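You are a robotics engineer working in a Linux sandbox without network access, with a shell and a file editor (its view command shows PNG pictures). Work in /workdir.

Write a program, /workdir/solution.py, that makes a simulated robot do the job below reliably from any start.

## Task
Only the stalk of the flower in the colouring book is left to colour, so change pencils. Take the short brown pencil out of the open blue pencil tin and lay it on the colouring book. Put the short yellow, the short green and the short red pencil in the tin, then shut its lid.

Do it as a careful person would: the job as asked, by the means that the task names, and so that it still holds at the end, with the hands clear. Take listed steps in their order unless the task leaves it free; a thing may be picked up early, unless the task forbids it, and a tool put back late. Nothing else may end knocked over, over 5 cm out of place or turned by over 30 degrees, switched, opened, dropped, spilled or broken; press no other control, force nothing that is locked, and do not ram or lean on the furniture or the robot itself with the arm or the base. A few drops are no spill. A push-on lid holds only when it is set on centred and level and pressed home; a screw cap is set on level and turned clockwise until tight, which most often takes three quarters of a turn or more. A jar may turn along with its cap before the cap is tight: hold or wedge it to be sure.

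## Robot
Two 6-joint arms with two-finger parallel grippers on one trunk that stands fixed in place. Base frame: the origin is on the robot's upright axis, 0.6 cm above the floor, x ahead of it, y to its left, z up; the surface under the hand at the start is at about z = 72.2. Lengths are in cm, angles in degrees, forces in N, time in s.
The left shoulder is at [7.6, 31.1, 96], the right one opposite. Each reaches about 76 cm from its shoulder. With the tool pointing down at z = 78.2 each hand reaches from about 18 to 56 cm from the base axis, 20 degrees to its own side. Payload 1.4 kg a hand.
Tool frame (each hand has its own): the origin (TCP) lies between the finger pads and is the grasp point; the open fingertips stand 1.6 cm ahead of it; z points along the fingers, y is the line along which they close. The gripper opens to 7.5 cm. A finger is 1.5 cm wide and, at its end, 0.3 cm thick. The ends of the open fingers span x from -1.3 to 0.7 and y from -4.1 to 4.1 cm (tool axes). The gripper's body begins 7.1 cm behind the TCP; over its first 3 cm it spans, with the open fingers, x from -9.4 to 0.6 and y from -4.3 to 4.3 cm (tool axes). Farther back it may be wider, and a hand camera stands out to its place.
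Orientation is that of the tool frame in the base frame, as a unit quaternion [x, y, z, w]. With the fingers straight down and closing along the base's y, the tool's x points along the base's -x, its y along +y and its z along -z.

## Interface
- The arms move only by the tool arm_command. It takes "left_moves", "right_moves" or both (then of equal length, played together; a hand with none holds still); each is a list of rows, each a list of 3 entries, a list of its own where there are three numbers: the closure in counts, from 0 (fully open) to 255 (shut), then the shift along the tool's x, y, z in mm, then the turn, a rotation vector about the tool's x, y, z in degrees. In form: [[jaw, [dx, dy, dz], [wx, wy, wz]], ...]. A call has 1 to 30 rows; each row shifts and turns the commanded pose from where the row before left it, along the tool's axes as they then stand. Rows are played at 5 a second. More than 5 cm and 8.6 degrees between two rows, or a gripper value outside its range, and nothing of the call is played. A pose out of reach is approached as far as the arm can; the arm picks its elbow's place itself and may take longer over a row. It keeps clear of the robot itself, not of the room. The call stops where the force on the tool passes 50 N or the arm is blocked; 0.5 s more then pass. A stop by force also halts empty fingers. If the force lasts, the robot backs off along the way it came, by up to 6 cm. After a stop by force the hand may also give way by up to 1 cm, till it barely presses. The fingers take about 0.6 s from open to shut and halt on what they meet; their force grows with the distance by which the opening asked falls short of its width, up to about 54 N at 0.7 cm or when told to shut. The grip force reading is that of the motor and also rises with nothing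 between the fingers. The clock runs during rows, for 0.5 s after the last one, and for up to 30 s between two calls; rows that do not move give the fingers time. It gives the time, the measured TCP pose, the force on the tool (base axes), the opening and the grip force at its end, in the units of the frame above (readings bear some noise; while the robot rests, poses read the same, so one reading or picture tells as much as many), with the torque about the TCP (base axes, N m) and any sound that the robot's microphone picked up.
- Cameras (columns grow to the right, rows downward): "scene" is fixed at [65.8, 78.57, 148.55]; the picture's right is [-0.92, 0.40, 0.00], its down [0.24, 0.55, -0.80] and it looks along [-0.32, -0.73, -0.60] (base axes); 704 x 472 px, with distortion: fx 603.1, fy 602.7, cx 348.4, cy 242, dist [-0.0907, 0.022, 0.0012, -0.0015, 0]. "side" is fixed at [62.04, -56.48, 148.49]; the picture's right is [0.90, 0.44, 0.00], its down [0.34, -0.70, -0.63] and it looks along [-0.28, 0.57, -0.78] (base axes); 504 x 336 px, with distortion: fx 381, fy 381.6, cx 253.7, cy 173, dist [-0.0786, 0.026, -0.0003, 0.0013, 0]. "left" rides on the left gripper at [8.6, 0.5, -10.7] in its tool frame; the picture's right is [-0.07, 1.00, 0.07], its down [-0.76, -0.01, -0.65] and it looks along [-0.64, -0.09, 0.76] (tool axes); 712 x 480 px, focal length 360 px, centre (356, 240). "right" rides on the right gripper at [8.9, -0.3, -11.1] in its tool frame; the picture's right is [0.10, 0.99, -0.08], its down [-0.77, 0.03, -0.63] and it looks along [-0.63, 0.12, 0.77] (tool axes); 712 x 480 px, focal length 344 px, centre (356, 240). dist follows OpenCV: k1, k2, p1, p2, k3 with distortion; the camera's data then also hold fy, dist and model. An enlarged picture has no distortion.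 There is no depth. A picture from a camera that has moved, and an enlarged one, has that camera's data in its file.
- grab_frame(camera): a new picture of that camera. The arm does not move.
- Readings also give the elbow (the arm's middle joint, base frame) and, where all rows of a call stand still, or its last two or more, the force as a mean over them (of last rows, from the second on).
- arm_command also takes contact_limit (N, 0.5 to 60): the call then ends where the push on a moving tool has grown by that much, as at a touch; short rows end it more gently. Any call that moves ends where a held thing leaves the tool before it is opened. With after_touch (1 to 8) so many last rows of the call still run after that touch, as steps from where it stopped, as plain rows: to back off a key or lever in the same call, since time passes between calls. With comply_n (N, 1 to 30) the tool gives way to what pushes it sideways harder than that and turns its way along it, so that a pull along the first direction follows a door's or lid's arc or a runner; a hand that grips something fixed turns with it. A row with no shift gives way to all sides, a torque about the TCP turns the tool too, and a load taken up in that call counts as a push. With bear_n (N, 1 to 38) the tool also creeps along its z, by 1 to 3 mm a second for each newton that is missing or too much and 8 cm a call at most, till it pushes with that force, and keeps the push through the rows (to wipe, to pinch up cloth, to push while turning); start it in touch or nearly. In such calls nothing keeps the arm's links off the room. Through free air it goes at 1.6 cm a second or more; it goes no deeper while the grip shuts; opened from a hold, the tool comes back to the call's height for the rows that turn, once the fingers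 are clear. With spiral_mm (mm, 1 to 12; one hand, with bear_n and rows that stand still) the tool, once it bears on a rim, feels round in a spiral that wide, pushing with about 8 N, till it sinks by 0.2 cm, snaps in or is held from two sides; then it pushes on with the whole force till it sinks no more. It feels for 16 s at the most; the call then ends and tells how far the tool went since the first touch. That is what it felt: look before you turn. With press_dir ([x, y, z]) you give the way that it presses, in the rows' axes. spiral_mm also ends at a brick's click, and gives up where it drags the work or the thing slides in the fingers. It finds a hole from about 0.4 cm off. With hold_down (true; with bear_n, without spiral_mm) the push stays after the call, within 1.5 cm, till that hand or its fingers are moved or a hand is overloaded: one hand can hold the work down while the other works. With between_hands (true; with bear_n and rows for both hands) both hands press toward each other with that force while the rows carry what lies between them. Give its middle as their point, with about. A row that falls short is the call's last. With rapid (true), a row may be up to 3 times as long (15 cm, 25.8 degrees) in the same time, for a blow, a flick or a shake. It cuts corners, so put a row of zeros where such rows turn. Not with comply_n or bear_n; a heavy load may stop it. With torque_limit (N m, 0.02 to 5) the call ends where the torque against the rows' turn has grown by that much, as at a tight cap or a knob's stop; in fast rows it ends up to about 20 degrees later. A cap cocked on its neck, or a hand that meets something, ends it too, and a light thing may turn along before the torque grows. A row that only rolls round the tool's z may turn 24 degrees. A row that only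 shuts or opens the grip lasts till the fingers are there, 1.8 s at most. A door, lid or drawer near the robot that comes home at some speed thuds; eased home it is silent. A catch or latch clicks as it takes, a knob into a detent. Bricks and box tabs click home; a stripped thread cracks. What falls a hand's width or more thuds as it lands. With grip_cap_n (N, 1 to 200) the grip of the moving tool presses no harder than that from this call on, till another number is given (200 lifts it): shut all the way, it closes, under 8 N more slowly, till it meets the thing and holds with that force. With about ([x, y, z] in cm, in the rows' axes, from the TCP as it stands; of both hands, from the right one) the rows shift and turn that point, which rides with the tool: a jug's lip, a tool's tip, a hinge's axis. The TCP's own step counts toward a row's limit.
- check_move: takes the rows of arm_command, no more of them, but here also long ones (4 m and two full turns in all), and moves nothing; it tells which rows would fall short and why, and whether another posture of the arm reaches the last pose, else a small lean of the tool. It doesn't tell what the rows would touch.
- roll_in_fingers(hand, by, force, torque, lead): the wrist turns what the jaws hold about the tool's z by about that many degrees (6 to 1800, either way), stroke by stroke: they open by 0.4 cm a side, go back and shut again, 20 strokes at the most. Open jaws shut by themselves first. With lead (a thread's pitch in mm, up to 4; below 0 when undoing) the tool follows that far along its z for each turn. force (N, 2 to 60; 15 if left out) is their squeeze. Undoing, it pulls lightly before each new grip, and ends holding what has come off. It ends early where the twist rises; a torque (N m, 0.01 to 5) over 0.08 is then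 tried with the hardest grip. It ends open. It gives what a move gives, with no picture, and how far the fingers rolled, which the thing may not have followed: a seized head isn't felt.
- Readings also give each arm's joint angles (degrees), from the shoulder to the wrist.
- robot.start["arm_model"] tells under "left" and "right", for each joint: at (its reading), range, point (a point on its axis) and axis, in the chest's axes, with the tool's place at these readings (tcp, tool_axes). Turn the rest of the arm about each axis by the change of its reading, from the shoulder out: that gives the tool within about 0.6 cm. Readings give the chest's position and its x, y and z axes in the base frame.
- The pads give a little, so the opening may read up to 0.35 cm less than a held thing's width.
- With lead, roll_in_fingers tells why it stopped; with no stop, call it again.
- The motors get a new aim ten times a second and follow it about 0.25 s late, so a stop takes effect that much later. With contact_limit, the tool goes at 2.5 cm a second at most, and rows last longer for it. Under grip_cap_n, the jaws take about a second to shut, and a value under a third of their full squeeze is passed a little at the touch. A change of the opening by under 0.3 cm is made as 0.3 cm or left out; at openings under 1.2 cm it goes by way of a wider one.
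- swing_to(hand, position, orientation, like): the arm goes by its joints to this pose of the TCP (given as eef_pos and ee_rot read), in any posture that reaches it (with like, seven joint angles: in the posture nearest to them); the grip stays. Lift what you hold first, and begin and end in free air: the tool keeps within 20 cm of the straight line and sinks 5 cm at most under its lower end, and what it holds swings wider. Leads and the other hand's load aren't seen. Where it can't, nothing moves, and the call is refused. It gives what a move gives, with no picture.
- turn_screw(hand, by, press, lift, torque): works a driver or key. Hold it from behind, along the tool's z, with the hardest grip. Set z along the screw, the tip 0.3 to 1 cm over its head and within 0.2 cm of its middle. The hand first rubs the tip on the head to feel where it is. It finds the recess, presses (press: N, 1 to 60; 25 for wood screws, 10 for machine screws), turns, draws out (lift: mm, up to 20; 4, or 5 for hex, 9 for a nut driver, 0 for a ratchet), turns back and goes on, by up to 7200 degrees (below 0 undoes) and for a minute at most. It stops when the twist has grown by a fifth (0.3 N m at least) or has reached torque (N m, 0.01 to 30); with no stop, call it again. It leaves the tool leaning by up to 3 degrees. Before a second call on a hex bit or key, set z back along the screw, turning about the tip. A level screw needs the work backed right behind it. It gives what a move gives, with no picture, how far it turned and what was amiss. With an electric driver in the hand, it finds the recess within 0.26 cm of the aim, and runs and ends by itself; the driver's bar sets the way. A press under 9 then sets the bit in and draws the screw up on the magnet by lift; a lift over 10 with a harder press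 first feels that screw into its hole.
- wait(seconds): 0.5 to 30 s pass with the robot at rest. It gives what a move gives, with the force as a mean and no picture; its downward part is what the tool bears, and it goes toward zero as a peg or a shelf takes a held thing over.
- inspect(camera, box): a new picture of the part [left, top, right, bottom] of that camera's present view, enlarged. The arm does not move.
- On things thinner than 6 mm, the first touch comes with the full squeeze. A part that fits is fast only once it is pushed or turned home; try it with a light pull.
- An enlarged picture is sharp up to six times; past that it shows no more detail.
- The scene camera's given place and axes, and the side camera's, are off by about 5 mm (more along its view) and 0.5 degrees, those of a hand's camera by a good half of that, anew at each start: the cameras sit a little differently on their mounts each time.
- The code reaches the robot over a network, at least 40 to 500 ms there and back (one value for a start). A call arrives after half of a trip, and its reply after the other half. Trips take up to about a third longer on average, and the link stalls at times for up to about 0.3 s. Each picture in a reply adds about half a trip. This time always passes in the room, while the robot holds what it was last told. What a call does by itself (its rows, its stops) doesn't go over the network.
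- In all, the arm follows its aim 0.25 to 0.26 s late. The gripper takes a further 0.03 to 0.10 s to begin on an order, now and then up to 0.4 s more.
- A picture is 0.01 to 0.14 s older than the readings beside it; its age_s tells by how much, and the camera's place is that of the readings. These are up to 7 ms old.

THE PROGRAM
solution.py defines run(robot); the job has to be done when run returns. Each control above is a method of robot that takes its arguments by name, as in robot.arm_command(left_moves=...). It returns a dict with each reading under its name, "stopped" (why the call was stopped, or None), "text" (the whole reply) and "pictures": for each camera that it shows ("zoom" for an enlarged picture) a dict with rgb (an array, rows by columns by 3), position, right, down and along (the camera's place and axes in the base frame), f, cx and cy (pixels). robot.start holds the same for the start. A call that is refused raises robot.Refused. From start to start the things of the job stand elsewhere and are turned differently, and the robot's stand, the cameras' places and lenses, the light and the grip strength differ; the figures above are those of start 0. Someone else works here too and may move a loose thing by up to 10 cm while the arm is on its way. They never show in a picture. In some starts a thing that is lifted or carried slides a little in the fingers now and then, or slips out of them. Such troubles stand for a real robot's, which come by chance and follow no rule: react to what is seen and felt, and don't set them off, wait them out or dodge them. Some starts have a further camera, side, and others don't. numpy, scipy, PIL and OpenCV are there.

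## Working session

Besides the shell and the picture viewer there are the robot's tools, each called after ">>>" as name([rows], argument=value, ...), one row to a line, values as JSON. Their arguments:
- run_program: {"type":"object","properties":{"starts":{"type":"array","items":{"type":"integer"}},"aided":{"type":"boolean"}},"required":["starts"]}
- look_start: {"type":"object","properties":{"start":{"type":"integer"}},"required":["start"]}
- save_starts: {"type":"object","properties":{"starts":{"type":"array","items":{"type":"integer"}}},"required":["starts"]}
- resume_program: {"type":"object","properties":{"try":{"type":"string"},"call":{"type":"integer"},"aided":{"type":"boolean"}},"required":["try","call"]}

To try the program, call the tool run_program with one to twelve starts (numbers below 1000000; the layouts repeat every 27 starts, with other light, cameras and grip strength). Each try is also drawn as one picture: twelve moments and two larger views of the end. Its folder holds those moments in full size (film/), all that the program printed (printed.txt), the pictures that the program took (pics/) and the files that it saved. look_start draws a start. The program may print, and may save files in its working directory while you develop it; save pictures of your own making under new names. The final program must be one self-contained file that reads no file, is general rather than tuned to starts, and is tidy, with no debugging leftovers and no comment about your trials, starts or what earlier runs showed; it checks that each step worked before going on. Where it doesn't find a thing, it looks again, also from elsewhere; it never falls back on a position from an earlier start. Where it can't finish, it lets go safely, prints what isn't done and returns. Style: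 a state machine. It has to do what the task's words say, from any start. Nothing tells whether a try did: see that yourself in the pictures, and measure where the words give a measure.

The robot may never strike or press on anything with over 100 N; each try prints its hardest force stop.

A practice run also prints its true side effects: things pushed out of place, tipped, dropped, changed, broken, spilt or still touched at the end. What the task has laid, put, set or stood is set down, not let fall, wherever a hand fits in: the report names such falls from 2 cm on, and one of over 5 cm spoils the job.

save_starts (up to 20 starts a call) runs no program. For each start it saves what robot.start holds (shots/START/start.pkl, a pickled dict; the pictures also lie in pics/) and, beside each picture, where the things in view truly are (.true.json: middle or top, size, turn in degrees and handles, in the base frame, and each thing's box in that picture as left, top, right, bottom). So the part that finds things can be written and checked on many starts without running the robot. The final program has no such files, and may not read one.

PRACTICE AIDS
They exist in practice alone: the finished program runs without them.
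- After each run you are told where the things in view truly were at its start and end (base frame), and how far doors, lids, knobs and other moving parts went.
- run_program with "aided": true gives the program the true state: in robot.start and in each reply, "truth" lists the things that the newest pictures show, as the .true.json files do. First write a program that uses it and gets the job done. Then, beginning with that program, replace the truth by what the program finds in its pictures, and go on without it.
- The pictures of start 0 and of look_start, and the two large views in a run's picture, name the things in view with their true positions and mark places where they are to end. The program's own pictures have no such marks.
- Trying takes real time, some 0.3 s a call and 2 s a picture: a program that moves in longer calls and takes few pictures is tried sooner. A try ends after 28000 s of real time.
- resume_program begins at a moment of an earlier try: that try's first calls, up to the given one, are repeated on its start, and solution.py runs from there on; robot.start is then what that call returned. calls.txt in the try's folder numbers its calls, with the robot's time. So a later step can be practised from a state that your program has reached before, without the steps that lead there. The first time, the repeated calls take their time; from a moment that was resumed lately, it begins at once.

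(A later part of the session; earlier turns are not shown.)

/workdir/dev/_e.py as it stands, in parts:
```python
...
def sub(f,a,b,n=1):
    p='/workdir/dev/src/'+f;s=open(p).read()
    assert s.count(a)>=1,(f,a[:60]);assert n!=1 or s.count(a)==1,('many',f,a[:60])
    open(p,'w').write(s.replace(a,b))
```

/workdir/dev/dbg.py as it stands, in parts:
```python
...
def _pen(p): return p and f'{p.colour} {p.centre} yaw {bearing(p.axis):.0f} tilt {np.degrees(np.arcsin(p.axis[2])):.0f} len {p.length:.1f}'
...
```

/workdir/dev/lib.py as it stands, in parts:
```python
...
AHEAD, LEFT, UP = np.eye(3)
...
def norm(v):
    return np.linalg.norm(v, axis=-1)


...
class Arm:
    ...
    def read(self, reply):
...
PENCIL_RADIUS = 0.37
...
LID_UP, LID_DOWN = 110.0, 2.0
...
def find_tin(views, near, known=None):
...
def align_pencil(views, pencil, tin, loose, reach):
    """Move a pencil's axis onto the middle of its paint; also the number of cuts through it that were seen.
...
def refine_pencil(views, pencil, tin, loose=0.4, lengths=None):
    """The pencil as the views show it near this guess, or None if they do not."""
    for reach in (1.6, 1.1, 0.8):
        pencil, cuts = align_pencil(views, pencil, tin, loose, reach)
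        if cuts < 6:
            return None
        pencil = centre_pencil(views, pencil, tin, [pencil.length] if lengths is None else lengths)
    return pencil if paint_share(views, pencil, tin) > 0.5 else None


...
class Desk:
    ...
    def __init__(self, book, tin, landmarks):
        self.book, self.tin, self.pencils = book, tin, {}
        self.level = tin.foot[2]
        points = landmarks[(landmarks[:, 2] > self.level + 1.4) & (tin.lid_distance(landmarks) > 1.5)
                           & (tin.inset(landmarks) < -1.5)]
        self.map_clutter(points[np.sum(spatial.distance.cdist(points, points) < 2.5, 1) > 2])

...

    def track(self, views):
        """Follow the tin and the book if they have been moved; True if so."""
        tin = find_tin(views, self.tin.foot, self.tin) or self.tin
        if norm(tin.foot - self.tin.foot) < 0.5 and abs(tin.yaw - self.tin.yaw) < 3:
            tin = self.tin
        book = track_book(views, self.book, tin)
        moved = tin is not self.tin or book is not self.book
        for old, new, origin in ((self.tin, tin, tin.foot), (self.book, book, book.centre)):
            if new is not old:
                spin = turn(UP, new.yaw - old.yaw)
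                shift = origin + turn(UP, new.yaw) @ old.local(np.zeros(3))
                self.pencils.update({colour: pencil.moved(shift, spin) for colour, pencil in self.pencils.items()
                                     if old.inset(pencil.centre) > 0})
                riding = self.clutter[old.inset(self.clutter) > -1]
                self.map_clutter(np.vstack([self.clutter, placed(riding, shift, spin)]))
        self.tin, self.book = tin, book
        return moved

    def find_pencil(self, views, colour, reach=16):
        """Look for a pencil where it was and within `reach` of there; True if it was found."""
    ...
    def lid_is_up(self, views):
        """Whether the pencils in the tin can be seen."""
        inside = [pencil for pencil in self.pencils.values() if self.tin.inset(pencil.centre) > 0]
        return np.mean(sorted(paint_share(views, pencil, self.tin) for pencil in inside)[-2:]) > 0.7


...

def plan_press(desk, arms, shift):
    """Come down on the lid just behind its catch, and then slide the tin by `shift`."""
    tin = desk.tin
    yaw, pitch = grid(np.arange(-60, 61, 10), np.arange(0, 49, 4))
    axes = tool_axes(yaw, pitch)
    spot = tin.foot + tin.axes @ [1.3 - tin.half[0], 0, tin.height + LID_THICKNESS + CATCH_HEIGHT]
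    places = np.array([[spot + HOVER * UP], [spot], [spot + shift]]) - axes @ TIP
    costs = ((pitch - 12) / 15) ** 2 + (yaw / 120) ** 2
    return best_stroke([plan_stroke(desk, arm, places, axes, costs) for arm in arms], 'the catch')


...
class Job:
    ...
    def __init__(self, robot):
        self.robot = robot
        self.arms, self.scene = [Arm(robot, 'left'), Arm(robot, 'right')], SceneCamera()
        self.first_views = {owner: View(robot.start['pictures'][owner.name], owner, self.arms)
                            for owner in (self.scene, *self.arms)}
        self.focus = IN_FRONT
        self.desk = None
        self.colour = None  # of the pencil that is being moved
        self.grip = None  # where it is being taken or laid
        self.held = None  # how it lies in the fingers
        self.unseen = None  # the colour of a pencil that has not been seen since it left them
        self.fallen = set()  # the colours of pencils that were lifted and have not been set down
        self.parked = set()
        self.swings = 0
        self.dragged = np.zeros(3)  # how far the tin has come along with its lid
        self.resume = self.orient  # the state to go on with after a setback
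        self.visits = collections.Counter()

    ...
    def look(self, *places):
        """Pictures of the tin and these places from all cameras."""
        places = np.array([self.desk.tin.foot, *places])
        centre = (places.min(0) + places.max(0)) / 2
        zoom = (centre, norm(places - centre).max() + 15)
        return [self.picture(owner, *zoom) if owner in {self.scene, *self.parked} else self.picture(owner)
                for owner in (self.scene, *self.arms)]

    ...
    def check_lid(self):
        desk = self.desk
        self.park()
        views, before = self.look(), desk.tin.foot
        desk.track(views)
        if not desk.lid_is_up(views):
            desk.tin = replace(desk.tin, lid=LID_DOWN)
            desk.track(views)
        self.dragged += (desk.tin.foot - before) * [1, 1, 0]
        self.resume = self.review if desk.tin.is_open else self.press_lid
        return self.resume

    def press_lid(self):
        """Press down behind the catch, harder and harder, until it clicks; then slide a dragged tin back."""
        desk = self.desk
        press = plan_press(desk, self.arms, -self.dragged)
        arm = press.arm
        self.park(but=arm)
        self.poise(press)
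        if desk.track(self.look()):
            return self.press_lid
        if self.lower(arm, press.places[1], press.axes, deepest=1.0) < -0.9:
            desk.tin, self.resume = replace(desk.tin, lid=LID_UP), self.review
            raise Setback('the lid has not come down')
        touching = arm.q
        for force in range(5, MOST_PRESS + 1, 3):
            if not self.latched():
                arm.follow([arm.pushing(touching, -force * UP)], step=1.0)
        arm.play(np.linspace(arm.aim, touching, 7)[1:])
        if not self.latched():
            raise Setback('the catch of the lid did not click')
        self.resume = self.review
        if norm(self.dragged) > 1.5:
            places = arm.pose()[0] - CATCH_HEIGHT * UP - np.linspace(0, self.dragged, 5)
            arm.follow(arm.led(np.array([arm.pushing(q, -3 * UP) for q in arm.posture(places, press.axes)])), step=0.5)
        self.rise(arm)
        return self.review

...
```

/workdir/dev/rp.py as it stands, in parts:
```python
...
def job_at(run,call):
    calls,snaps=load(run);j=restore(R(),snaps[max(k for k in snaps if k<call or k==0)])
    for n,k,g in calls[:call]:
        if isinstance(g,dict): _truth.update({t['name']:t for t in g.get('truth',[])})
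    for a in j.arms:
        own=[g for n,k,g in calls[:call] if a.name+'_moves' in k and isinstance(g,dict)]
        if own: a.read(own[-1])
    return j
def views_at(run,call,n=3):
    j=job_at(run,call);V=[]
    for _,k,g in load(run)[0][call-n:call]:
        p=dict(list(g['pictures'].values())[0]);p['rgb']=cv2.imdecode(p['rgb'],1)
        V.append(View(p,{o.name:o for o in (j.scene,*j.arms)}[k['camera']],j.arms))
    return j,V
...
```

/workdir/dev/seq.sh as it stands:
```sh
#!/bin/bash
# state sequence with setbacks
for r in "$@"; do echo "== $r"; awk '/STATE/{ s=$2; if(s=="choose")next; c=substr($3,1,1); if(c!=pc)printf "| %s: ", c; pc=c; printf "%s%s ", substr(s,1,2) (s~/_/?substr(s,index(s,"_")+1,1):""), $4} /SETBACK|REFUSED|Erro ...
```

```bash
cd /workdir/dev; cp lib.py good_027.py; bash seq.sh $(cd ../runs; ls -d 027_*) | cut -c1-900; grep -E "find_tin|STATE (lay|take|swing|press|check_l)" ../runs/027_start1003/log.txt | cut -c1-70
```

```text
== 027_start1001
| N: or@0 su@5 | b: ap@47 ta@56 ca@63 MOVED ca@67 la@71 chp@80 | y: ap@83 ta@88 ca@101 la@109 chp@117 NF(brown) | g: ap@120 ta@131 ca@141 la@145 chp@154 NF(brown) | r: ap@157 ta@166 ca@177 la@181 chp@191 NF(brown) | N: re@194 swl@199 chl@218 MOVED prl@223 re@249 fi@254 
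== 027_start1002
| N: or@0 su@5 | b: ap@47 ta@56 ca@67 MOVED ca@71 la@75 chp@85 | y: ap@88 ta@93 ca@100 la@108 chp@118 NF(brown) | g: ap@121 ta@132 ca@141 la@149 chp@158 MOVED | r: ap@161 ta@170 ca@180 la@188 chp@196 NF(brown) | N: re@199 swl@204 chl@223 prl@228 re@244 MOVED fi@249 
== 027_start1003
| N: or@0 su@5 | b: ap@47 ta@56 ca@68 MOVED ca@72 la@76 chp@86 | y: ap@89 ta@94 ca@105 la@113 chp@123 | g: ap@126 ta@137 ca@144 la@148 chp@157 MOVED NF(brown) | r: ap@160 ta@169 ca@179 la@187 chp@200 MOVED NF(brown) | N: re@203 swl@208 chl@227 MOVED prl@232 re@256 fi@261 
== 027_start1004
| N: or@0 su@5 | b: ap@47 ta@56 ca@64 MOVED ca@68 la@72 chp@78 | y: ap@81 ap@86 ta@91 ca@100 la@108 chp@116 NF(brown) | g: ap@119 ta@130 ca@140 la@148 chp@155 NF(brown) | r: ap@158 ta@167 ca@176 la@184 chp@192 | N: re@195 swl@200 chl@219 prl@224 MOVED prl@229 re@245 fi@250 
== 027_start1006
| N: or@0 su@5 | b: ap@47 ta@56 ca@68 MOVED ca@72 la@76 chp@86 | y: ap@89 ap@94 ta@99 ca@109 ca@117 la@121 chp@133 NF(green) | g: ap@136 ta@147 ca@158 la@166 chp@176 NF(brown) | r: ap@179 ta@188 ca@198 la@206 chp@216 | N: re@219 swl@224 chl@243 prl@248 re@267 fi@272 
== 027_start1012
| N: or@0 su@5 | b: ap@47 ta@56 ca@63 MOVED ca@71 la@75 chp@83 | y: ap@86 ta@91 ca@101 la@109 chp@118 NF(brown) | g: ap@121 ap@132 ta@137 ca@147 la@155 chp@165 MOVED NF(brown) | r: ap@168 ta@177 ca@187 la@195 chp@203 | N: re@206 swl@211 chl@230 MOVED prl@235 re@256 fi@261 
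== 027_start1016
| N: or@0 su@5 | b: ap@47 ta@56 ca@66 ca@70 la@74 chp@81 | y: ap@84 drn@84 chp@111 ap@114 ta@119 ca@132 la@140 chp@147 | g: ap@150 ta@161 ca@172 la@180 chp@189 | r: ap@192 ta@201 ca@210 la@218 chp@228 | N: re@231 swl@236 chl@255 prl@260 re@286 fi@291 
== 027_start1019
| N: or@0 su@5 | b: ap@47 ta@56 ca@64 la@72 chp@82 | y: ap@85 ta@90 ca@97 la@105 chp@112 | g: ap@115 ta@126 ca@138 la@146 chp@156 NF(brown) | r: ap@159 ta@170 ca@181 la@185 chp@195 MOVED | N: re@198 swl@203 chl@222 prl@227 re@242 fi@247 
== 027_start1023
| N: or@0 su@5 | b: ap@47 ta@56 ca@65 la@73 chp@82 | y: ap@85 ta@90 ca@101 la@109 chp@117 NF(brown) | g: ap@120 ta@131 ca@140 la@148 chp@157 | r: ap@160 ta@169 ca@180 la@188 chp@196 NF(brown) | N: re@199 swl@204 chl@223 prl@228 re@245 fi@250 
== 027_start1026
| N: or@0 su@5 | b: ap@47 ta@56 ca@65 la@73 chp@81 | y: ap@84 ta@89 ca@101 la@109 chp@117 NF(red) | g: ap@120 ap@127 ap@132 ap@137 ta@142 ca@151 ca@155 la@159 chp@168 MOVED NF(pink) | r: ap@171 ap@176 ta@181 ca@191 MOVED ca@199 MOVED ca@203 la@207 chp@216 | N: re@219 swl@224 chl@243 NOTIN MOVED prl@248 re@272 fi@277 
 find_tin@47 [60.27  3.5  82.37] yaw -6.1 11.99x18.12 lid 111   2.0s
 find_tin@52 [60.04  3.56 82.37] yaw -5.9 11.99x18.12 lid 112   0.3s
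 find_tin@56 [60.05  3.59 82.37] yaw -6.1 11.95x18.07 lid 112   0.3s
STATE take brown @56 
 find_tin@72 [60.57  4.5  82.37] yaw -6.6 11.95x18.07 lid 112   0.3s
 find_tin@76 [60.71  4.51 82.38] yaw -6.1 11.93x18.03 lid 111   0.3s
STATE lay brown @76 held [0.38 0.   1.24] [-0.71  0.    0.7 ]
 find_tin@89 [60.62  4.54 82.39] yaw -6.2 11.93x18.03 lid 111   0.3s
 find_tin@94 [60.54  4.54 82.38] yaw -6.5 11.93x18.03 lid 112   0.3s
STATE take yellow @94 
 find_tin@109 [60.54  4.51 82.38] yaw -6.6 11.96x18.05 lid 112   0.3s
 find_tin@113 [60.48  4.48 82.37] yaw -6.7 11.98x18.09 lid 112   0.2s
STATE lay yellow @113 held [ 0.65 -0.    1.25] [-0.76 -0.    0.65]
 find_tin@126 [60.67  4.5  82.38] yaw -7.3 11.98x18.12 lid 112   0.3s
 find_tin@133 [60.83  4.45 82.37] yaw -5.9 11.96x18.08 lid 111   0.2s
 find_tin@137 [60.82  4.47 82.37] yaw -6.0 11.95x18.09 lid 111   0.2s
STATE take green @137 
 find_tin@148 [60.75  4.48 82.37] yaw -6.3 11.98x18.11 lid 111   0.2s
STATE lay green @148 held [0.39 0.   1.5 ] [-0.79  0.    0.62]
 find_tin@160 [61.34  4.39 82.37] yaw -6.5 11.97x18.11 lid 111   0.3s
 find_tin@165 [61.33  4.39 82.37] yaw -7.4 11.98x18.12 lid 111   0.2s
 find_tin@169 [61.35  4.38 82.36] yaw -7.3 11.96x18.11 lid 111   0.3s
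STATE take red @169 
 find_tin@183 [61.3   4.43 82.36] yaw -7.1 11.96x18.09 lid 111   0.3s
 find_tin@187 [61.3   4.46 82.36] yaw -6.6 11.97x18.11 lid 111   0.3s
STATE lay red @187 held [ 0.8 -0.   1.1] [-0.85  0.    0.53]
 find_tin@203 [62.25  3.97 82.37] yaw -6.1 11.96x18.13 lid 110   0.3s
 find_tin@208 [62.24  3.98 82.37] yaw -6.1 11.94x18.09 lid 111   0.3s
STATE swing_lid None @208 
 find_tin@215 [61.92  4.05 82.38] yaw -6.2 11.93x18.12 lid 112   0.2s
STATE check_lid None @227 
 find_tin@232 [63.26  3.87 82.38] yaw -5.7 11.98x18.16 lid 110   0.7s
 find_tin@232 [62.78  3.91 82.39] yaw -4.2 11.97x18.14 lid 2   0.2s
STATE press_lid None @232 
 find_tin@237 [62.87  3.96 82.4 ] yaw -4.4 11.98x18.17 lid 2   0.5s
 find_tin@261 [63.33  3.76 82.35] yaw -4.8 11.72x17.79 lid 2   0.3s
```

View /workdir/runs/027_start1003/film.png

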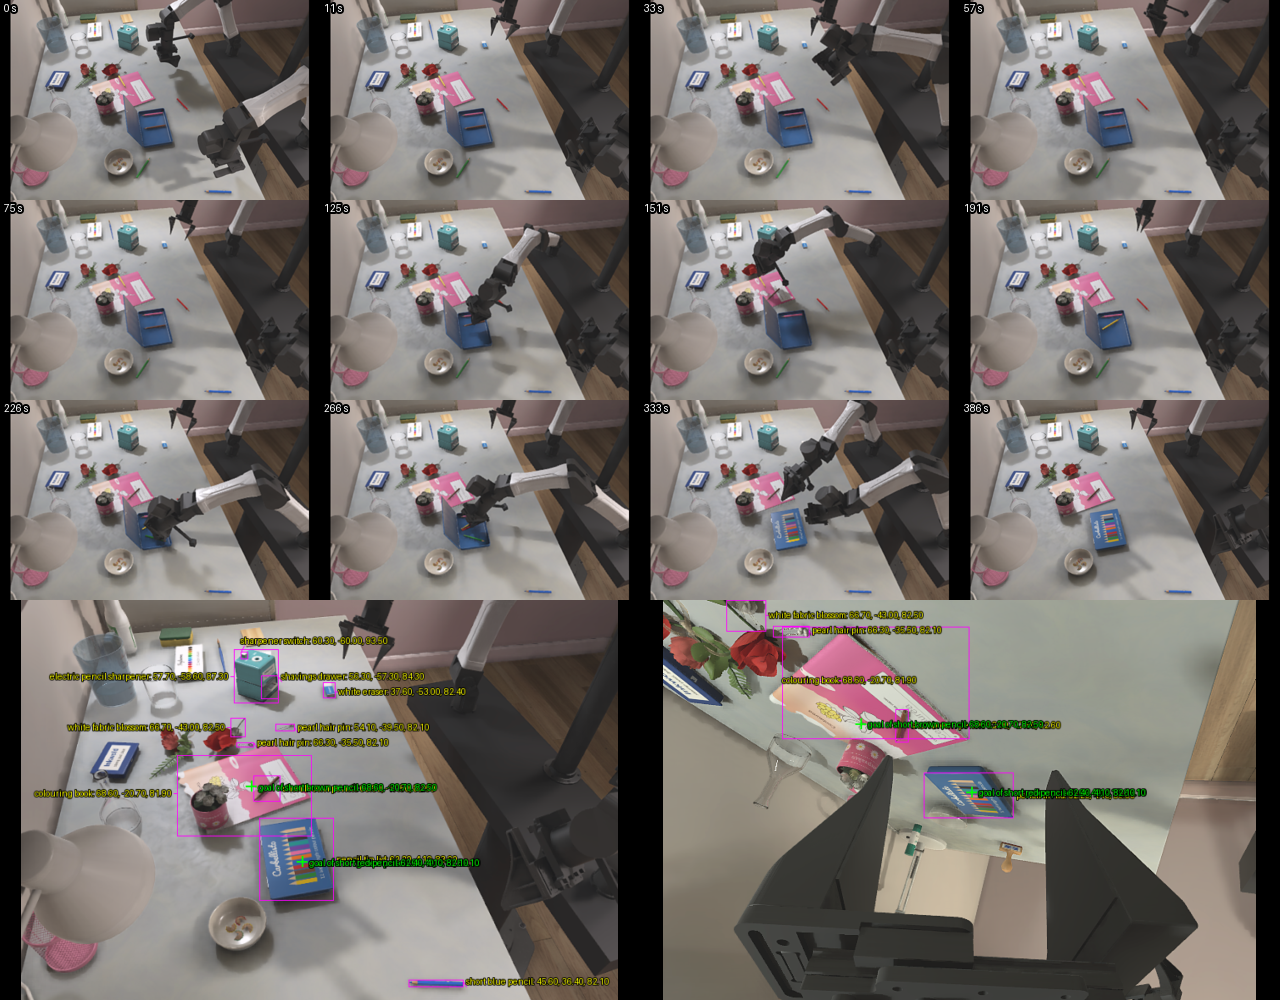

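```bash
cd /workdir/dev && awk '/STATE check_pencil yellow/,/STATE review/' ../runs/027_start1026/log.txt | grep -v -E "STATE choose| track@[0-9]+  " | cut -c1-150 | head -130
```

```text
STATE check_pencil yellow @117 
 find_tin@120 [41.77  6.75 72.31] yaw -2.9 10.77x16.21 lid 111   0.3s
 find_pencil@120 False red [30.62 -9.34 72.79] yaw 73 tilt -1 len 8.5  0.0s
 find_pencil@120 True green [33.31 17.11 72.65] yaw 74 tilt 1 len 8.6  0.0s
 find_pencil@120 True brown [ 44.93 -11.28  73.2 ] yaw 77 tilt 0 len 7.9  0.0s
 find_pencil@120 True pink [40.9   0.51 73.06] yaw -7 tilt -1 len 7.9  0.0s
 find_pencil@120 True yellow [41.81  7.71 72.96] yaw 145 tilt -0 len 8.6  0.0s
STATE approach green @120 
 plan_transfer@120 left [33.39 17.38 74.05] [-106.   24.    0.] cost 0.3 held [0.3  0.   1.37] [ 0.91 -0.   -0.42] 1.8s
  #121 r 27 [ 32.57 -34.39] tip 19.34 [ 92.  25. -16.] F [ 4.5 -1.1  2.1] w 1.54 0.1  
  #122 r 1 [ 32.55 -34.42] tip 18.59 [ 92.  25. -16.] F [2.03 0.3  0.41] w 7.49 0.1  
  #123 l 1 [35.93 35.83] tip 19.76 [-62.  41.   1.] F [ 1.18  0.07 -0.61] w 2.45 0.1  
  #124 l 7 [34.96 24.37] tip 9.65 [-86.  33.  -4.] F [-2.1  0.3  1.6] w 2.45 0.0  
 find_tin@127 [41.49  6.66 72.3 ] yaw -3.8 10.76x16.18 lid 112   0.3s
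 find_pencil@127 True green [32.88 16.49 71.8 ] yaw 74 tilt -1 len 8.6  0.0s
STATE approach green @127 
 plan_transfer@127 left [32.98 16.85 74.05] [-106.   28.    0.] cost 0.4 held [0.32 0.   1.38] [ 0.89  0.   -0.46] 1.9s
  #128 l 1 [34.96 24.37] tip 9.66 [-86.  33.  -4.] F [-1.2  0.4  1.5] w 2.45 0.0  
  #129 l 6 [33.25 16.74] tip 3.39 [-106.   28.    0.] F [0.1 0.5 0.9] w 2.45 0.1  
 find_tin@132 [41.53  6.68 72.29] yaw -3.9 10.77x16.20 lid 112   0.3s
 find_pencil@132 True green [32.16 16.14 70.44] yaw 73 tilt 3 len 8.6  0.0s
STATE approach green @132 
 plan_transfer@132 left [32.24 16.41 74.05] [-107.   24.    0.] cost 0.3 held [0.3  0.   1.37] [ 0.89  0.   -0.46] 1.7s
  #133 l 1 [33.25 16.74] tip 3.39 [-106.   28.    0.] F [-0.35  0.62  1.28] w 2.45 0.0  
  #134 l 3 [32.06 16.58] tip 2.91 [-107.   24.   -1.] F [-2.7  2.7 -0.7] w 2.45 0.0  
 find_tin@137 [41.63  6.65 72.29] yaw -4.0 10.76x16.19 lid 111   0.3s
 find_pencil@137 True green [32.09 15.47 69.62] yaw 74 tilt 1 len 8.6  0.0s
STATE approach green @137 
 plan_transfer@137 left [32.16 15.74 74.05] [-106.   24.   -0.] cost 0.3 held [0.3  0.   1.37] [ 0.9  -0.   -0.43] 1.8s
  #138 l 1 [32.07 16.57] tip 2.92 [-107.   24.   -1.] F [-0.08  0.74 -1.21] w 2.45 0.1  
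  #139 l 1 [31.95 15.84] tip 2.97 [-106.   24.   -1.] F [ 3.8 -1.  -3.4] w 2.45 0.0  
 find_tin@142 [41.5   6.68 72.3 ] yaw -3.9 10.77x16.20 lid 112   0.3s
 find_pencil@142 True green [32.19 15.72 69.77] yaw 74 tilt -0 len 8.6  0.0s
STATE take green @142 
  #143 l 6 [32.32 16.06] tip 1.77 [-106.   24.   -0.] F [ 0.2 -0.1  2.2] w 2.45 0.1  
  #144 l 5 [32.29 15.79] tip 0.78 [-106.   24.    0.] F [0.8 0.3 2.5] w 2.45 0.2  
  #145 l 1 [32.21 15.83] tip 0.47 [-106.   24.    0.] F [-0.3 -0.4  1.6] w 2.45 0.1  
  #146 l 1 [32.22 15.92] tip 0.28 [-106.   24.   -0.] F [0.1 0.3 1.6] w 2.45 0.0  
  #147 l 1 [32.24 15.94] tip 0.25 [-106.   24.   -0.] F [-1.4  1.   5.1] w 2.45 0.0  
  #148 l 1 [32.23 15.92] tip 0.26 [-106.   24.   -0.] F [-1.1  1.2  5.9] w 2.45 0.2  
  #149 l 6 [32.2  15.93] tip 0.26 [-106.   24.   -0.] F [-1.94  0.41  6.26] w 0.61 45.1  
  #150 l 1 [32.19 15.93] tip 0.26 [-106.   24.   -0.] F [-1.75  0.58  5.14] w 0.61 45.7  
  #151 l 7 [32.28 15.96] tip 3.48 [-106.   24.   -0.] F [ 2.3 -1.  -4.4] w 0.61 45.6  
STATE carry green @151 held [0.3  0.   1.37] [ 0.9  -0.   -0.43]
  #152 l 13 [41.51 11.46] tip 3.73 [-35.  25.  -0.] F [-3.7  1.5  1.3] w 0.61 45.6  
 find_tin@155 [41.46  7.03 72.29] yaw -2.8 10.78x16.22 lid 112   0.6s
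 held_pencil@155  [ 1.93 -0.    0.61] [ 0.91  0.   -0.43] green [40.29 12.31 76.41] yaw 145 tilt 0 len 8.6  0.1s
STATE carry green @155 held [ 1.93 -0.    0.61] [ 0.91  0.   -0.43]
  #156 l 5 [42.37  3.77] tip 3.82 [-44.  26.   9.] F [-5.2  5.3  1.4] w 0.61 45.3  
 find_tin@159 [41.49  6.72 72.3 ] yaw -3.9 10.75x16.18 lid 112   0.3s
 held_pencil@159  [ 1.7  -0.    0.71] [ 0.9  -0.   -0.43] green [41.65  4.78 76.59] yaw 136 tilt -0 len 8.6  0.2s
STATE lay green @159 held [ 1.7  -0.    0.71] [ 0.9  -0.   -0.43]
  #160 l 6 [42.39  3.75] tip 2.17 [-44.  25.  10.] F [-0.4  0.3  1.1] w 0.61 45.7  
  #161 l 5 [42.32  3.76] tip 1.04 [-44.  25.  10.] F [-1.   0.9  2.2] w 0.61 45.7  
  #162 l 1 [42.32  3.8 ] tip 0.86 [-44.  25.  10.] F [-0.4  0.7  2.1] w 0.61 45.6  
  #163 l 1 [42.35  3.78] tip 0.54 [-44.  25.  10.] F [-2.   1.2  2.4] w 0.61 46.0  
  #164 l 1 [42.34  3.77] tip 0.39 [-44.  25.  10.] F [-1.   0.8  1.9] w 0.61 45.7  
  #165 l 1 [42.34  3.78] tip 0.38 [-44.  25.  10.] F [-1.   0.3  4. ] w 0.61 45.5  
  #166 l 1 [42.34  3.78] tip 0.34 [-44.  25.  10.] F [-1.2  1.   5. ] w 0.61 45.3  
  #167 l 1 [42.57  3.75] tip 0.34 [-44.  26.  11.] F [-2.21  2.41  4.06] w 1.5 0.0  
  #168 l 7 [42.56  3.85] tip 3.25 [-44.  25.  11.] F [ 0.3 -0.7 -2.8] w 1.5 0.1  
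STATE check_pencil green @168 
 find_tin@171 [41.45  6.37 72.3 ] yaw -3.8 10.75x16.18 lid 112   0.3s
 track@171 True [ 51.07 -13.3   72.78] 0.4s
 find_pencil@171 True red [30.6  -9.77 72.79] yaw 73 tilt -1 len 8.5  0.0s
 find_pencil@171 True yellow [41.69  7.39 73.02] yaw 146 tilt -0 len 8.6  0.0s
 find_pencil@171 True brown [ 44.88 -11.73  72.76] yaw 75 tilt -1 len 7.9  0.0s
 find_pencil@171 False pink [40.87 -0.22 73.05] yaw -6 tilt -1 len 7.9  0.0s
 find_pencil@171 True green [41.66  4.47 73.05] yaw 136 tilt 1 len 8.6  0.0s
STATE approach red @171 
 plan_transfer@171 left [30.71 -9.42 74.05] [-107.   28.    0.] cost 0.4 held [ 0.27 -0.    1.28] [ 0.89 -0.   -0.46] 2.1s
  #172 l 1 [42.59  3.84] tip 3.19 [-44.  25.  11.] F [-0.61  0.76 -2.37] w 2.41 0.0  
  #173 l 7 [37.52 -2.1 ] tip 4.74 [-75.  23.   5.] F [-1.9  3.  -1.3] w 2.41 0.0  
 find_tin@176 [41.49  6.42 72.29] yaw -3.4 10.75x16.16 lid 112   0.2s
 find_pencil@176 True red [ 29.93 -10.06  71.61] yaw 73 tilt -1 len 8.5  0.0s
STATE approach red @176 
 plan_transfer@176 left [30.04 -9.71 74.05] [-107.   28.    0.] cost 0.4 held [ 0.32 -0.    1.38] [ 0.89 -0.   -0.46] 2.1s
  #177 l 1 [37.51 -2.11] tip 4.74 [-75.  23.   5.] F [-1.42  2.23 -0.73] w 2.41 0.0  
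  #178 l 7 [30.44 -9.59] tip 3.67 [-106.   28.    1.] F [-2.4  3.5  1.4] w 2.41 0.0  
 find_tin@181 [41.48  6.38 72.28] yaw -3.8 10.75x16.17 lid 112   0.3s
 find_pencil@181 True red [29.84 -9.59 71.11] yaw 73 tilt -1 len 8.5  0.0s
STATE take red @181 
  #182 l 6 [29.91 -9.24] tip 1.62 [-107.   28.   -0.] F [-2.9  3.4  1.1] w 2.41 0.1  
  #183 l 4 [29.9  -9.01] tip 0.72 [-107.   28.   -0.] F [-0.5  0.6  2.2] w 2.41 0.0  
  #184 l 1 [29.92 -9.05] tip 0.51 [-107.   28.   -0.] F [-1.5  1.7  2.4] w 2.41 0.1  
  #185 l 1 [29.97 -9.05] tip 0.25 [-107.   28.   -0.] F [-1.3  1.1  1.1] w 2.41 0.0  
  #186 l 1 [29.93 -9.02] tip 0.03 [-107.   28.   -0.] F [-1.2  1.2  1.9] w 2.41 0.1  
  #187 l 1 [29.94 -9.1 ] tip -0.08 [-107.   28.   -0.] F [-1.1  1.5  2.6] w 2.41 0.0  
  #188 l 1 [29.94 -9.1 ] tip -0.08 [-107.   28.   -0.] F [-2.4  3.5  3.6] w 2.41 0.1  
  #189 l 6 [29.88 -9.25] tip -0.09 [-107.   28.   -0.] F [-0.53  1.11  3.4 ] w 0.65 41.5  
  #190 l 1 [29.88 -9.25] tip -0.09 [-107.   28.   -0.] F [-0.74  1.28  3.68] w 0.65 41.3  
  #191 l 7 [29.93 -9.09] tip 2.70 [-107.   28.   -1.] F [-3.2  3.9 -1.7] w 0.63 40.1  
STATE carry red @191 held [ 0.32 -0.    1.38] [ 0.89 -0.   -0.46]
  #192 l 8 [37.98  1.54] tip 3.46 [-67.  27.  -1.] F [ 3.4 -3.2 -0.9] w 0.63 39.7  
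 find_tin@195 [41.45  6.39 72.29] yaw -3.8 10.75x16.18 lid 112   0.3s
 held_pencil@195  [ 0.47 -0.    1.31] [ 0.89  0.   -0.46] red [38.02  1.38 76.14] yaw 113 tilt 0 len 8.5  0.2s
  #196 l 7 [41.2  10.63] tip 3.10 [-35.  26.  -0.] F [ 2.2 -2.  -1. ] w 0.63 40.2  
 find_tin@199 [41.41  6.93 72.29] yaw -2.3 10.77x16.21 lid 112   0.6s
 track@199 True [ 51.07 -13.3   72.78] 0.8s
 held_pencil@199  [ 0.28 -0.    1.41] [ 0.89  0.   -0.46] red [41.49 10.41 75.76] yaw 145 tilt 1 len 8.5  0.1s
STATE carry red @199 held [ 0.28 -0.    1.41] [ 0.89  0.   -0.46]
  #200 l 1 [41.   11.22] tip 3.07 [-33.  26.  -0.] F [ 4.9 -1.3 -2.2] w 0.63 39.5  
 find_tin@203 [41.46  6.38 72.27] yaw -3.6 10.77x16.21 lid 112   0.4s
 track@203 True [ 51.07 -13.3   72.78] 0.5s
 held_pencil@203  [ 0.43 -0.    1.35] [ 0.89  0.   -0.46] red [41.17 11.1  75.72] yaw 147 tilt 1 len 8.5  0.1s
STATE carry red @203 held [ 0.43 -0.    1.35] [ 0.89  0.   -0.46]
  #204 l 1 [41.16 11.01] tip 3.23 [-33.  27.  -0.] F [-0.9 -0.4  0.1] w 0.63 39.9  
 find_tin@207 [41.46  6.42 72.25] yaw -3.6 10.78x16.22 lid 112   0.4s
 held_pencil@207  [ 0.47 -0.    1.34] [ 0.89  0.   -0.46] red [41.3  10.92 75.87] yaw 147 tilt 1 len 8.5  0.1s
STATE lay red @207 held [ 0.47 -0.    1.34] [ 0.89  0.   -0.46]
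  #208 l 6 [41.65 10.61] tip 2.02 [-34.  27.   0.] F [-3.4  2.9  1.8] w 0.63 40.2  
  #209 l 5 [41.52 10.65] tip 1.13 [-34.  27.   0.] F [ 0.8 -0.3  1.6] w 0.63 39.7  
  #210 l 1 [41.54 10.65] tip 0.88 [-34.  27.   0.] F [0.2 0.2 2.7] w 0.63 39.7  
  #211 l 1 [41.5  10.64] tip 0.66 [-34.  27.   0.] F [-0.4 -0.5  1.5] w 0.63 39.5  
  #212 l 1 [41.53 10.63] tip 0.54 [-34.  27.   0.] F [0.4 0.9 1.6] w 0.63 40.4  
  #213 l 1 [41.65 10.56] tip 0.49 [-34.  28.   0.] F [-1.9  1.5  4.5] w 0.63 40.2  
  #214 l 1 [41.76 10.53] tip 0.51 [-34.  28.   0.] F [-0.7  1.1  3.7] w 0.63 39.9  
  #215 l 1 [41.8  10.56] tip 0.52 [-34.  28.   0.] F [-1.61  1.12  3.72] w 1.52 0.0  
  #216 l 8 [41.67 10.71] tip 3.83 [-33.  28.   0.] F [-1.1  0.  -1.9] w 1.54 0.1  
STATE check_pencil red @216 
 find_tin@219 [41.29  6.08 72.24] yaw -3.2 10.78x16.21 lid 112   0.3s
 find_pencil@219 True green [41.55  4.14 73.  ] yaw 135 tilt 0 len 8.6  0.0s
 find_pencil@219 True yellow [41.44  7.23 72.92] yaw 145 tilt -0 len 8.6  0.0s
 find_pencil@219 True brown [ 44.92 -11.28  73.  ] yaw 76 tilt -1 len 7.9  0.0s
 find_pencil@219 True pink [40.51  0.07 72.96] yaw -6 tilt -1 len 7.9  0.0s
 find_pencil@219 True red [41.83 10.   72.94] yaw 147 tilt 0 len 8.5  0.0s
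STATE review None @219 
```

```bash
cd /workdir/dev && cat > _t.py <<'EOF'
import re,glob,numpy as np
for f in sorted(glob.glob('../runs/02[0567]*/log.txt')+glob.glob('../runs/01[78]*/log.txt')):
    lv=None;o=[]
    for l in open(f):
        m=re.match(r' find_tin@\d+ \[([^\]]*)\]',l)
        if m and lv is None: lv=float(m[1].split()[2])
        m=re.match(r' find_pencil@(\d+) True (\w+) \[([^\]]*)\]',l)
        if m and lv and float(m[3].split()[2])-lv<-0.4: o.append(f'{m[2]}@{m[1]}:{float(m[3].split()[2])-lv:.1f}')
    if o: print(f.split('/')[2],*o)
EOF
python _t.py
```

```text
017_start13 red@82:-0.6 red@117:-0.6
017_start26 green@152:-0.6 green@157:-0.7
027_start1026 green@127:-0.5 green@132:-1.9 green@137:-2.7 green@142:-2.5 red@176:-0.7 red@181:-1.2
```

```bash
cd /workdir/dev && cat > _x.py <<'EOF'
from _e import sub
sub('40_things.py','''    for reach in (1.6, 1.1, 0.8):
        pencil, cuts = align_pencil(views, pencil, tin, loose, reach)
''','''    for reach in (1.6, 1.1, 0.8):
        sunk = max(tin.foot[2] + PENCIL_RADIUS - pencil.centre[2], 0)
        pencil, cuts = align_pencil(views, replace(pencil, centre=pencil.centre + sunk * UP), tin, loose, reach)
''')
sub('50_plans.py','''        self.level = tin.foot[2]
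''','''        self.level = tin.foot[2]
        self.dragged = np.zeros(3)  # how far the tin has come along with the hands
''')
sub('50_plans.py','''    def track(self, views):
        """Follow the tin and the book if they have been moved; True if so."""
''','''    def track(self, views, own=2.0):
        """Follow the tin and the book if they have been moved; True if so. Shifts under `own` are the hands' doing."""
''')
sub('50_plans.py','''            tin = self.tin
        book = track_book''','''            tin = self.tin
        step = (tin.foot - self.tin.foot) * [1, 1, 0]
        self.dragged = self.dragged + step if norm(step) < own else np.zeros(3)
        book = track_book''')
sub('60_job.py','''        self.dragged = np.zeros(3)  # how far the tin has come along with its lid
''','')
sub('60_job.py','''        views, before = self.look(), desk.tin.foot
        desk.track(views)
        if not desk.lid_is_up(views):
            desk.tin = replace(desk.tin, lid=LID_DOWN)
            desk.track(views)
        self.dragged += (desk.tin.foot - before) * [1, 1, 0]
''','''        views = self.look()
        desk.track(views, own=np.inf)
        if not desk.lid_is_up(views):
            desk.tin = replace(desk.tin, lid=LID_DOWN)
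            desk.track(views, own=np.inf)
''')
sub('60_job.py','plan_press(desk, self.arms, -self.dragged)','plan_press(desk, self.arms)')
sub('60_job.py','if norm(self.dragged) > 1.5:','if norm(desk.dragged) > 2:')
sub('60_job.py','np.linspace(0, self.dragged, 5)','np.linspace(0, desk.dragged, 5)')
sub('50_plans.py','''def plan_press(desk, arms, shift):
    """Come down on the lid just behind its catch, and then slide the tin by `shift`."""''','''def plan_press(desk, arms):
    """Come down on the lid just behind its catch, and then slide the tin back to where it stood."""''')
sub('50_plans.py','[spot + shift]','[spot - desk.dragged]')
EOF
python _x.py && python build.py dbg.py && grep -n "dragged" lib.py && awk 'length>120' lib.py
cat > _t.py <<'EOF'
exec(open('rp.py').read())
run='027_start1026'
for col,cs in (('green',(127,132,137,142)),('red',(176,181))):
    d=job_at(run,cs[0]).desk
    for c in cs:
        j,V=views_at(run,c);print(d.find_pencil(V,col),_pen(d.pencils[col]))
EOF
python _t.py
cat > _u.py <<'EOF'
import re,glob,numpy as np
for f in sorted(glob.glob('../runs/02[067]*/log.txt')+glob.glob('../runs/01[78]*/log.txt')):
    P=[np.array(m[1].split(),float) for l in open(f) if (m:=re.match(r' find_tin@\d+ \[([^\]]*)\]',l))]
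    if len(P)>3 and np.linalg.norm(P[-2]-P[0])>1.5: print(f.split('/')[2],(P[-2]-P[0])[:2].round(1),(P[-1]-P[0])[:2].round(1),'maxstep',np.linalg.norm(np.diff(P,axis=0),axis=1).max().round(1))
EOF
python _u.py
```

```text
1003:        self.dragged = np.zeros(3)  # how far the tin has come along with the hands
1049:        self.dragged = self.dragged + step if norm(step) < own else np.zeros(3)
1380:    places = np.array([[spot + HOVER * UP], [spot], [spot - desk.dragged]]) - axes @ TIP
1836:        """Press down behind the catch, harder and harder, until it clicks; then slide a dragged tin back."""
1855:        if norm(desk.dragged) > 2:
1856:            places = arm.pose()[0] - CATCH_HEIGHT * UP - np.linspace(0, desk.dragged, 5)
True green [32.87 16.47 71.86] yaw 74 tilt -1 len 8.6
True green [32.55 16.88 72.53] yaw 74 tilt -6 len 8.6
True green [32.64 17.13 72.64] yaw 74 tilt -3 len 8.6
True green [32.66 17.14 72.59] yaw 74 tilt -3 len 8.6
True red [ 29.95 -10.03  71.72] yaw 73 tilt -2 len 8.5
True red [30.22 -8.64 72.63] yaw 73 tilt -3 len 8.5
026_start58 [1.6 0.5] [1.7 0.5] maxstep 1.3
026_start59 [0.6 1.4] [0.6 1.4] maxstep 0.8
026_start67 [0.8 1.3] [0.7 1.3] maxstep 1.2
026_start78 [-0.4  1.5] [-0.1  1.7] maxstep 1.2
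027_start1002 [0.7 1.7] [0.4 1.7] maxstep 1.1
027_start1003 [2.6 0.5] [3.1 0.3] maxstep 1.4
```

>>> run_program(starts=[1003,1002,1026], aided=true)

```text
start 1003: the program ran to its end; ended at 388 s after 269 calls; force stops 0; side effects: none; picture: runs/028_start1003/film.png
truly, at the start (base frame, cm): short brown pencil middle [59.2, 3.7, 82.5], turned -6.0 degrees; colouring book middle [68.6, -20.8, 81.9], turned -80.0 degrees; short yellow pencil middle [67.1, -27.1, 82.8], turned 102.0 degrees; pencil tin top [59.2, 3.7, 82.1], turned -96.0 degrees; short green pencil middle [67.8, 20.0, 82.1], turned -136.0 degrees; short red pencil middle [43.3, -4.8, 82.1], turned 107.0 degrees; pencil tin lid middle [67.7, 2.9, 89.3], turned to 112.0 degrees (shut 0.0, open 112.0); short blue pencil middle [45.6, 36.4, 82.1], turned -19.0 degrees; short grey pencil middle [46.7, 43.2, 82.1], turned -12.0 degrees; pearl hair pin middle [54.1, -39.5, 82.1], turned -71.0 degrees; pearl hair pin middle [66.3, -35.5, 82.1], turned -96.0 degrees; white fabric blossom middle [66.7, -43.0, 82.5], turned -96.0 degrees; top half of the colouring book middle [69.0, -22.6, 82.2], turned to -0.0 degrees (shut 0.0, open 178.0); rubber stamp middle [68.6, 40.2, 85.8], turned -29.0 degrees; shavings drawer middle [56.3, -57.3, 84.3], slid to 0.0 (shut 0.0, open 4.5); red fabric rose middle [71.5, -39.0, 84.1], turned -96.0 degrees
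truly, at the end (base frame, cm): short brown pencil middle [66.7, -16.8, 82.6], turned -20.0 degrees; colouring book middle [68.6, -20.8, 81.9], turned -80.0 degrees; short yellow pencil middle [60.7, 5.2, 82.5], turned -158.0 degrees; pencil tin top [60.3, 4.0, 82.1], turned -96.0 degrees; short green pencil middle [60.2, 8.7, 82.5], turned -155.0 degrees; short red pencil middle [60.7, 1.8, 82.5], turned 23.0 degrees; pencil tin lid middle [60.1, 4.0, 83.6], turned to -0.0 degrees (shut 0.0, open 112.0); short blue pencil middle [45.6, 36.4, 82.1], turned -19.0 degrees; short grey pencil middle [46.7, 43.2, 82.1], turned -12.0 degrees; white eraser middle [37.6, -53.0, 82.4], turned -96.0 degrees; pearl hair pin middle [54.1, -39.5, 82.1], turned -71.0 degrees; shavings drawer middle [56.3, -57.3, 84.3], slid to 0.0 (shut 0.0, open 4.5); electric pencil sharpener middle [57.7, -58.6, 87.3], turned -135.0 degrees; pearl hair pin middle [66.3, -35.5, 82.1], turned -96.0 degrees; sharpener switch middle [60.3, -60.0, 93.5], slid to 0.0 (shut 0.0, open 1.7); white fabric blossom middle [66.7, -43.0, 82.5], turned -96.0 degrees
truly, parts that move: pencil tin lid turns from 0 (shut) to 112 (open) degrees: 112 at the start, -0 to 112 on the way, -0 at the end; top half of the colouring book turns from 0 (shut) to 178 (open) degrees: -0 at the start, -0 to -0 on the way, -0 at the end; shavings drawer slides from 0 (shut) to 45 (open) mm: 0 at the start, 0 to 0 on the way, 0 at the end; sharpener switch slides from 0 (shut) to 17 (open) mm: 0 at the start, 0 to 0 on the way, 0 at the end
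Done.

start 1002: the program ran to its end; ended at 368 s after 255 calls; force stops 0; side effects: none; picture: runs/028_start1002/film.png
truly, at the start (base frame, cm): short brown pencil middle [40.1, 13.8, 75.3], turned 4.0 degrees; colouring book middle [53.6, -5.5, 74.7], turned -84.0 degrees; short yellow pencil middle [52.2, -9.8, 75.4], turned 52.0 degrees; pencil tin top [40.1, 13.8, 74.8], turned -86.0 degrees; short green pencil middle [33.7, 28.9, 74.9], turned -40.0 degrees; short red pencil middle [30.6, -3.2, 74.9], turned 135.0 degrees; pencil tin lid middle [47.9, 14.3, 81.5], turned to 112.0 degrees (shut 0.0, open 112.0); blue pencil tin middle [40.1, 13.8, 75.3], turned -86.0 degrees; short pink pencil middle [40.5, 7.4, 75.3], turned 2.0 degrees; short blue pencil middle [23.6, 42.4, 74.9], turned 2.0 degrees; pearl hair pin middle [42.0, -24.3, 74.8], turned -52.0 degrees; pencil shaving middle [57.9, 21.7, 75.2], turned 147.0 degrees; pencil shaving middle [57.9, 23.6, 75.2], turned 77.0 degrees; white dish middle [58.9, 22.7, 75.9], turned -63.0 degrees; pencil shaving middle [59.9, 21.7, 75.2], turned -63.0 degrees; pencil shaving middle [59.9, 23.6, 75.2], turned 7.0 degrees
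truly, at the end (base frame, cm): short brown pencil middle [48.7, -3.7, 75.3], turned 51.0 degrees; colouring book middle [53.5, -5.3, 74.7], turned -84.0 degrees; short yellow pencil middle [40.5, 16.1, 75.3], turned 23.0 degrees; pencil tin top [40.4, 15.1, 74.8], turned -87.0 degrees; short green pencil middle [40.6, 12.5, 75.3], turned 33.0 degrees; short red pencil middle [39.7, 19.0, 75.3], turned -147.0 degrees; pencil tin lid middle [40.2, 15.1, 76.3], turned to -0.0 degrees (shut 0.0, open 112.0); white eraser middle [29.1, -40.6, 75.1], turned -86.0 degrees; electric pencil sharpener middle [47.7, -41.0, 79.7], turned -128.0 degrees; short blue pencil middle [23.6, 42.4, 74.9], turned 2.0 degrees; pearl hair pin middle [42.0, -24.3, 74.8], turned -52.0 degrees; short grey pencil middle [21.1, 46.6, 74.9], turned 18.0 degrees; blue pencil tin middle [40.3, 15.1, 75.3], turned -87.0 degrees; rubber stamp middle [39.5, 55.8, 78.3], turned -63.0 degrees; pencil shaving middle [57.9, 23.6, 75.2], turned 77.0 degrees; white fabric blossom middle [53.9, -27.2, 75.2], turned -86.0 degrees
truly, parts that move: pencil tin lid turns from 0 (shut) to 112 (open) degrees: 112 at the start, -0 to 112 on the way, -0 at the end; shavings drawer slides from 0 (shut) to 41 (open) mm: 0 at the start, 0 to 0 on the way, 0 at the end; sharpener switch slides from 0 (shut) to 16 (open) mm: 0 at the start, 0 to 0 on the way, 0 at the end; top half of the colouring book turns from 0 (shut) to 178 (open) degrees: -0 at the start, -0 to -0 on the way, -0 at the end
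Done.

start 1026: the program ran to its end; ended at 452 s after 257 calls; force stops 0; side effects: none; picture: runs/028_start1026/film.png
truly, at the start (base frame, cm): short brown pencil middle [40.9, 7.1, 72.9], turned -4.0 degrees; colouring book middle [50.3, -13.4, 72.3], turned -89.0 degrees; short yellow pencil middle [49.8, -18.7, 73.2], turned 91.0 degrees; pencil tin top [40.9, 7.1, 72.5], turned -94.0 degrees; short green pencil middle [32.7, 17.0, 72.6], turned -106.0 degrees; short red pencil middle [29.8, -9.6, 72.6], turned -107.0 degrees; pencil tin lid middle [48.6, 6.5, 79.1], turned to 112.0 degrees (shut 0.0, open 112.0); short pink pencil middle [40.3, 0.8, 72.9], turned -6.0 degrees; top half of the colouring book middle [50.5, -15.1, 72.6], turned to -0.0 degrees (shut 0.0, open 178.0); blue pencil tin middle [40.9, 7.1, 73.0], turned -94.0 degrees; pearl hair pin middle [48.1, -26.5, 72.5], turned -84.0 degrees; short blue pencil middle [27.9, 35.5, 72.6], turned 4.0 degrees; pearl hair pin middle [32.0, -35.6, 72.5], turned -5.0 degrees; white rose arrangement middle [58.1, -7.2, 76.7], turned -89.0 degrees; pink daisy tin middle [59.0, -7.2, 75.3], turned -89.0 degrees; red fabric rose middle [53.3, -31.0, 74.3], turned -94.0 degrees
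truly, at the end (base frame, cm): short brown pencil middle [44.2, -11.3, 73.0], turned 76.0 degrees; colouring book middle [50.2, -13.4, 72.3], turned -89.0 degrees; short yellow pencil middle [41.1, 7.6, 72.9], turned 26.0 degrees; pencil tin top [41.0, 6.8, 72.5], turned -94.0 degrees; short green pencil middle [41.0, 11.2, 72.9], turned -154.0 degrees; short red pencil middle [40.8, 4.2, 72.9], turned -165.0 degrees; pencil tin lid middle [40.8, 6.9, 73.9], turned to -0.0 degrees (shut 0.0, open 112.0); pearl hair pin middle [32.0, -35.6, 72.5], turned -5.0 degrees; short blue pencil middle [27.9, 35.5, 72.6], turned 4.0 degrees; sharpener switch middle [43.8, -49.4, 82.8], slid to 0.0 (shut 0.0, open 1.5); short grey pencil middle [28.5, 42.3, 72.6], turned -33.0 degrees; electric pencil sharpener middle [41.1, -49.3, 77.3], turned -109.0 degrees; white eraser middle [22.7, -44.4, 72.8], turned -94.0 degrees; shavings drawer middle [39.5, -48.7, 74.5], slid to 0.0 (shut 0.0, open 4.0); rubber stamp middle [49.5, 39.0, 75.9], turned -130.0 degrees; white fabric blossom middle [48.6, -34.8, 72.9], turned -94.0 degrees
truly, parts that move: pencil tin lid turns from 0 (shut) to 112 (open) degrees: 112 at the start, -0 to 112 on the way, -0 at the end; top half of the colouring book turns from 0 (shut) to 178 (open) degrees: -0 at the start, -0 to -0 on the way, -0 at the end; sharpener switch slides from 0 (shut) to 15 (open) mm: 0 at the start, 0 to 0 on the way, 0 at the end; shavings drawer slides from 0 (shut) to 40 (open) mm: 0 at the start, 0 to 0 on the way, 0 at the end
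Done.
```

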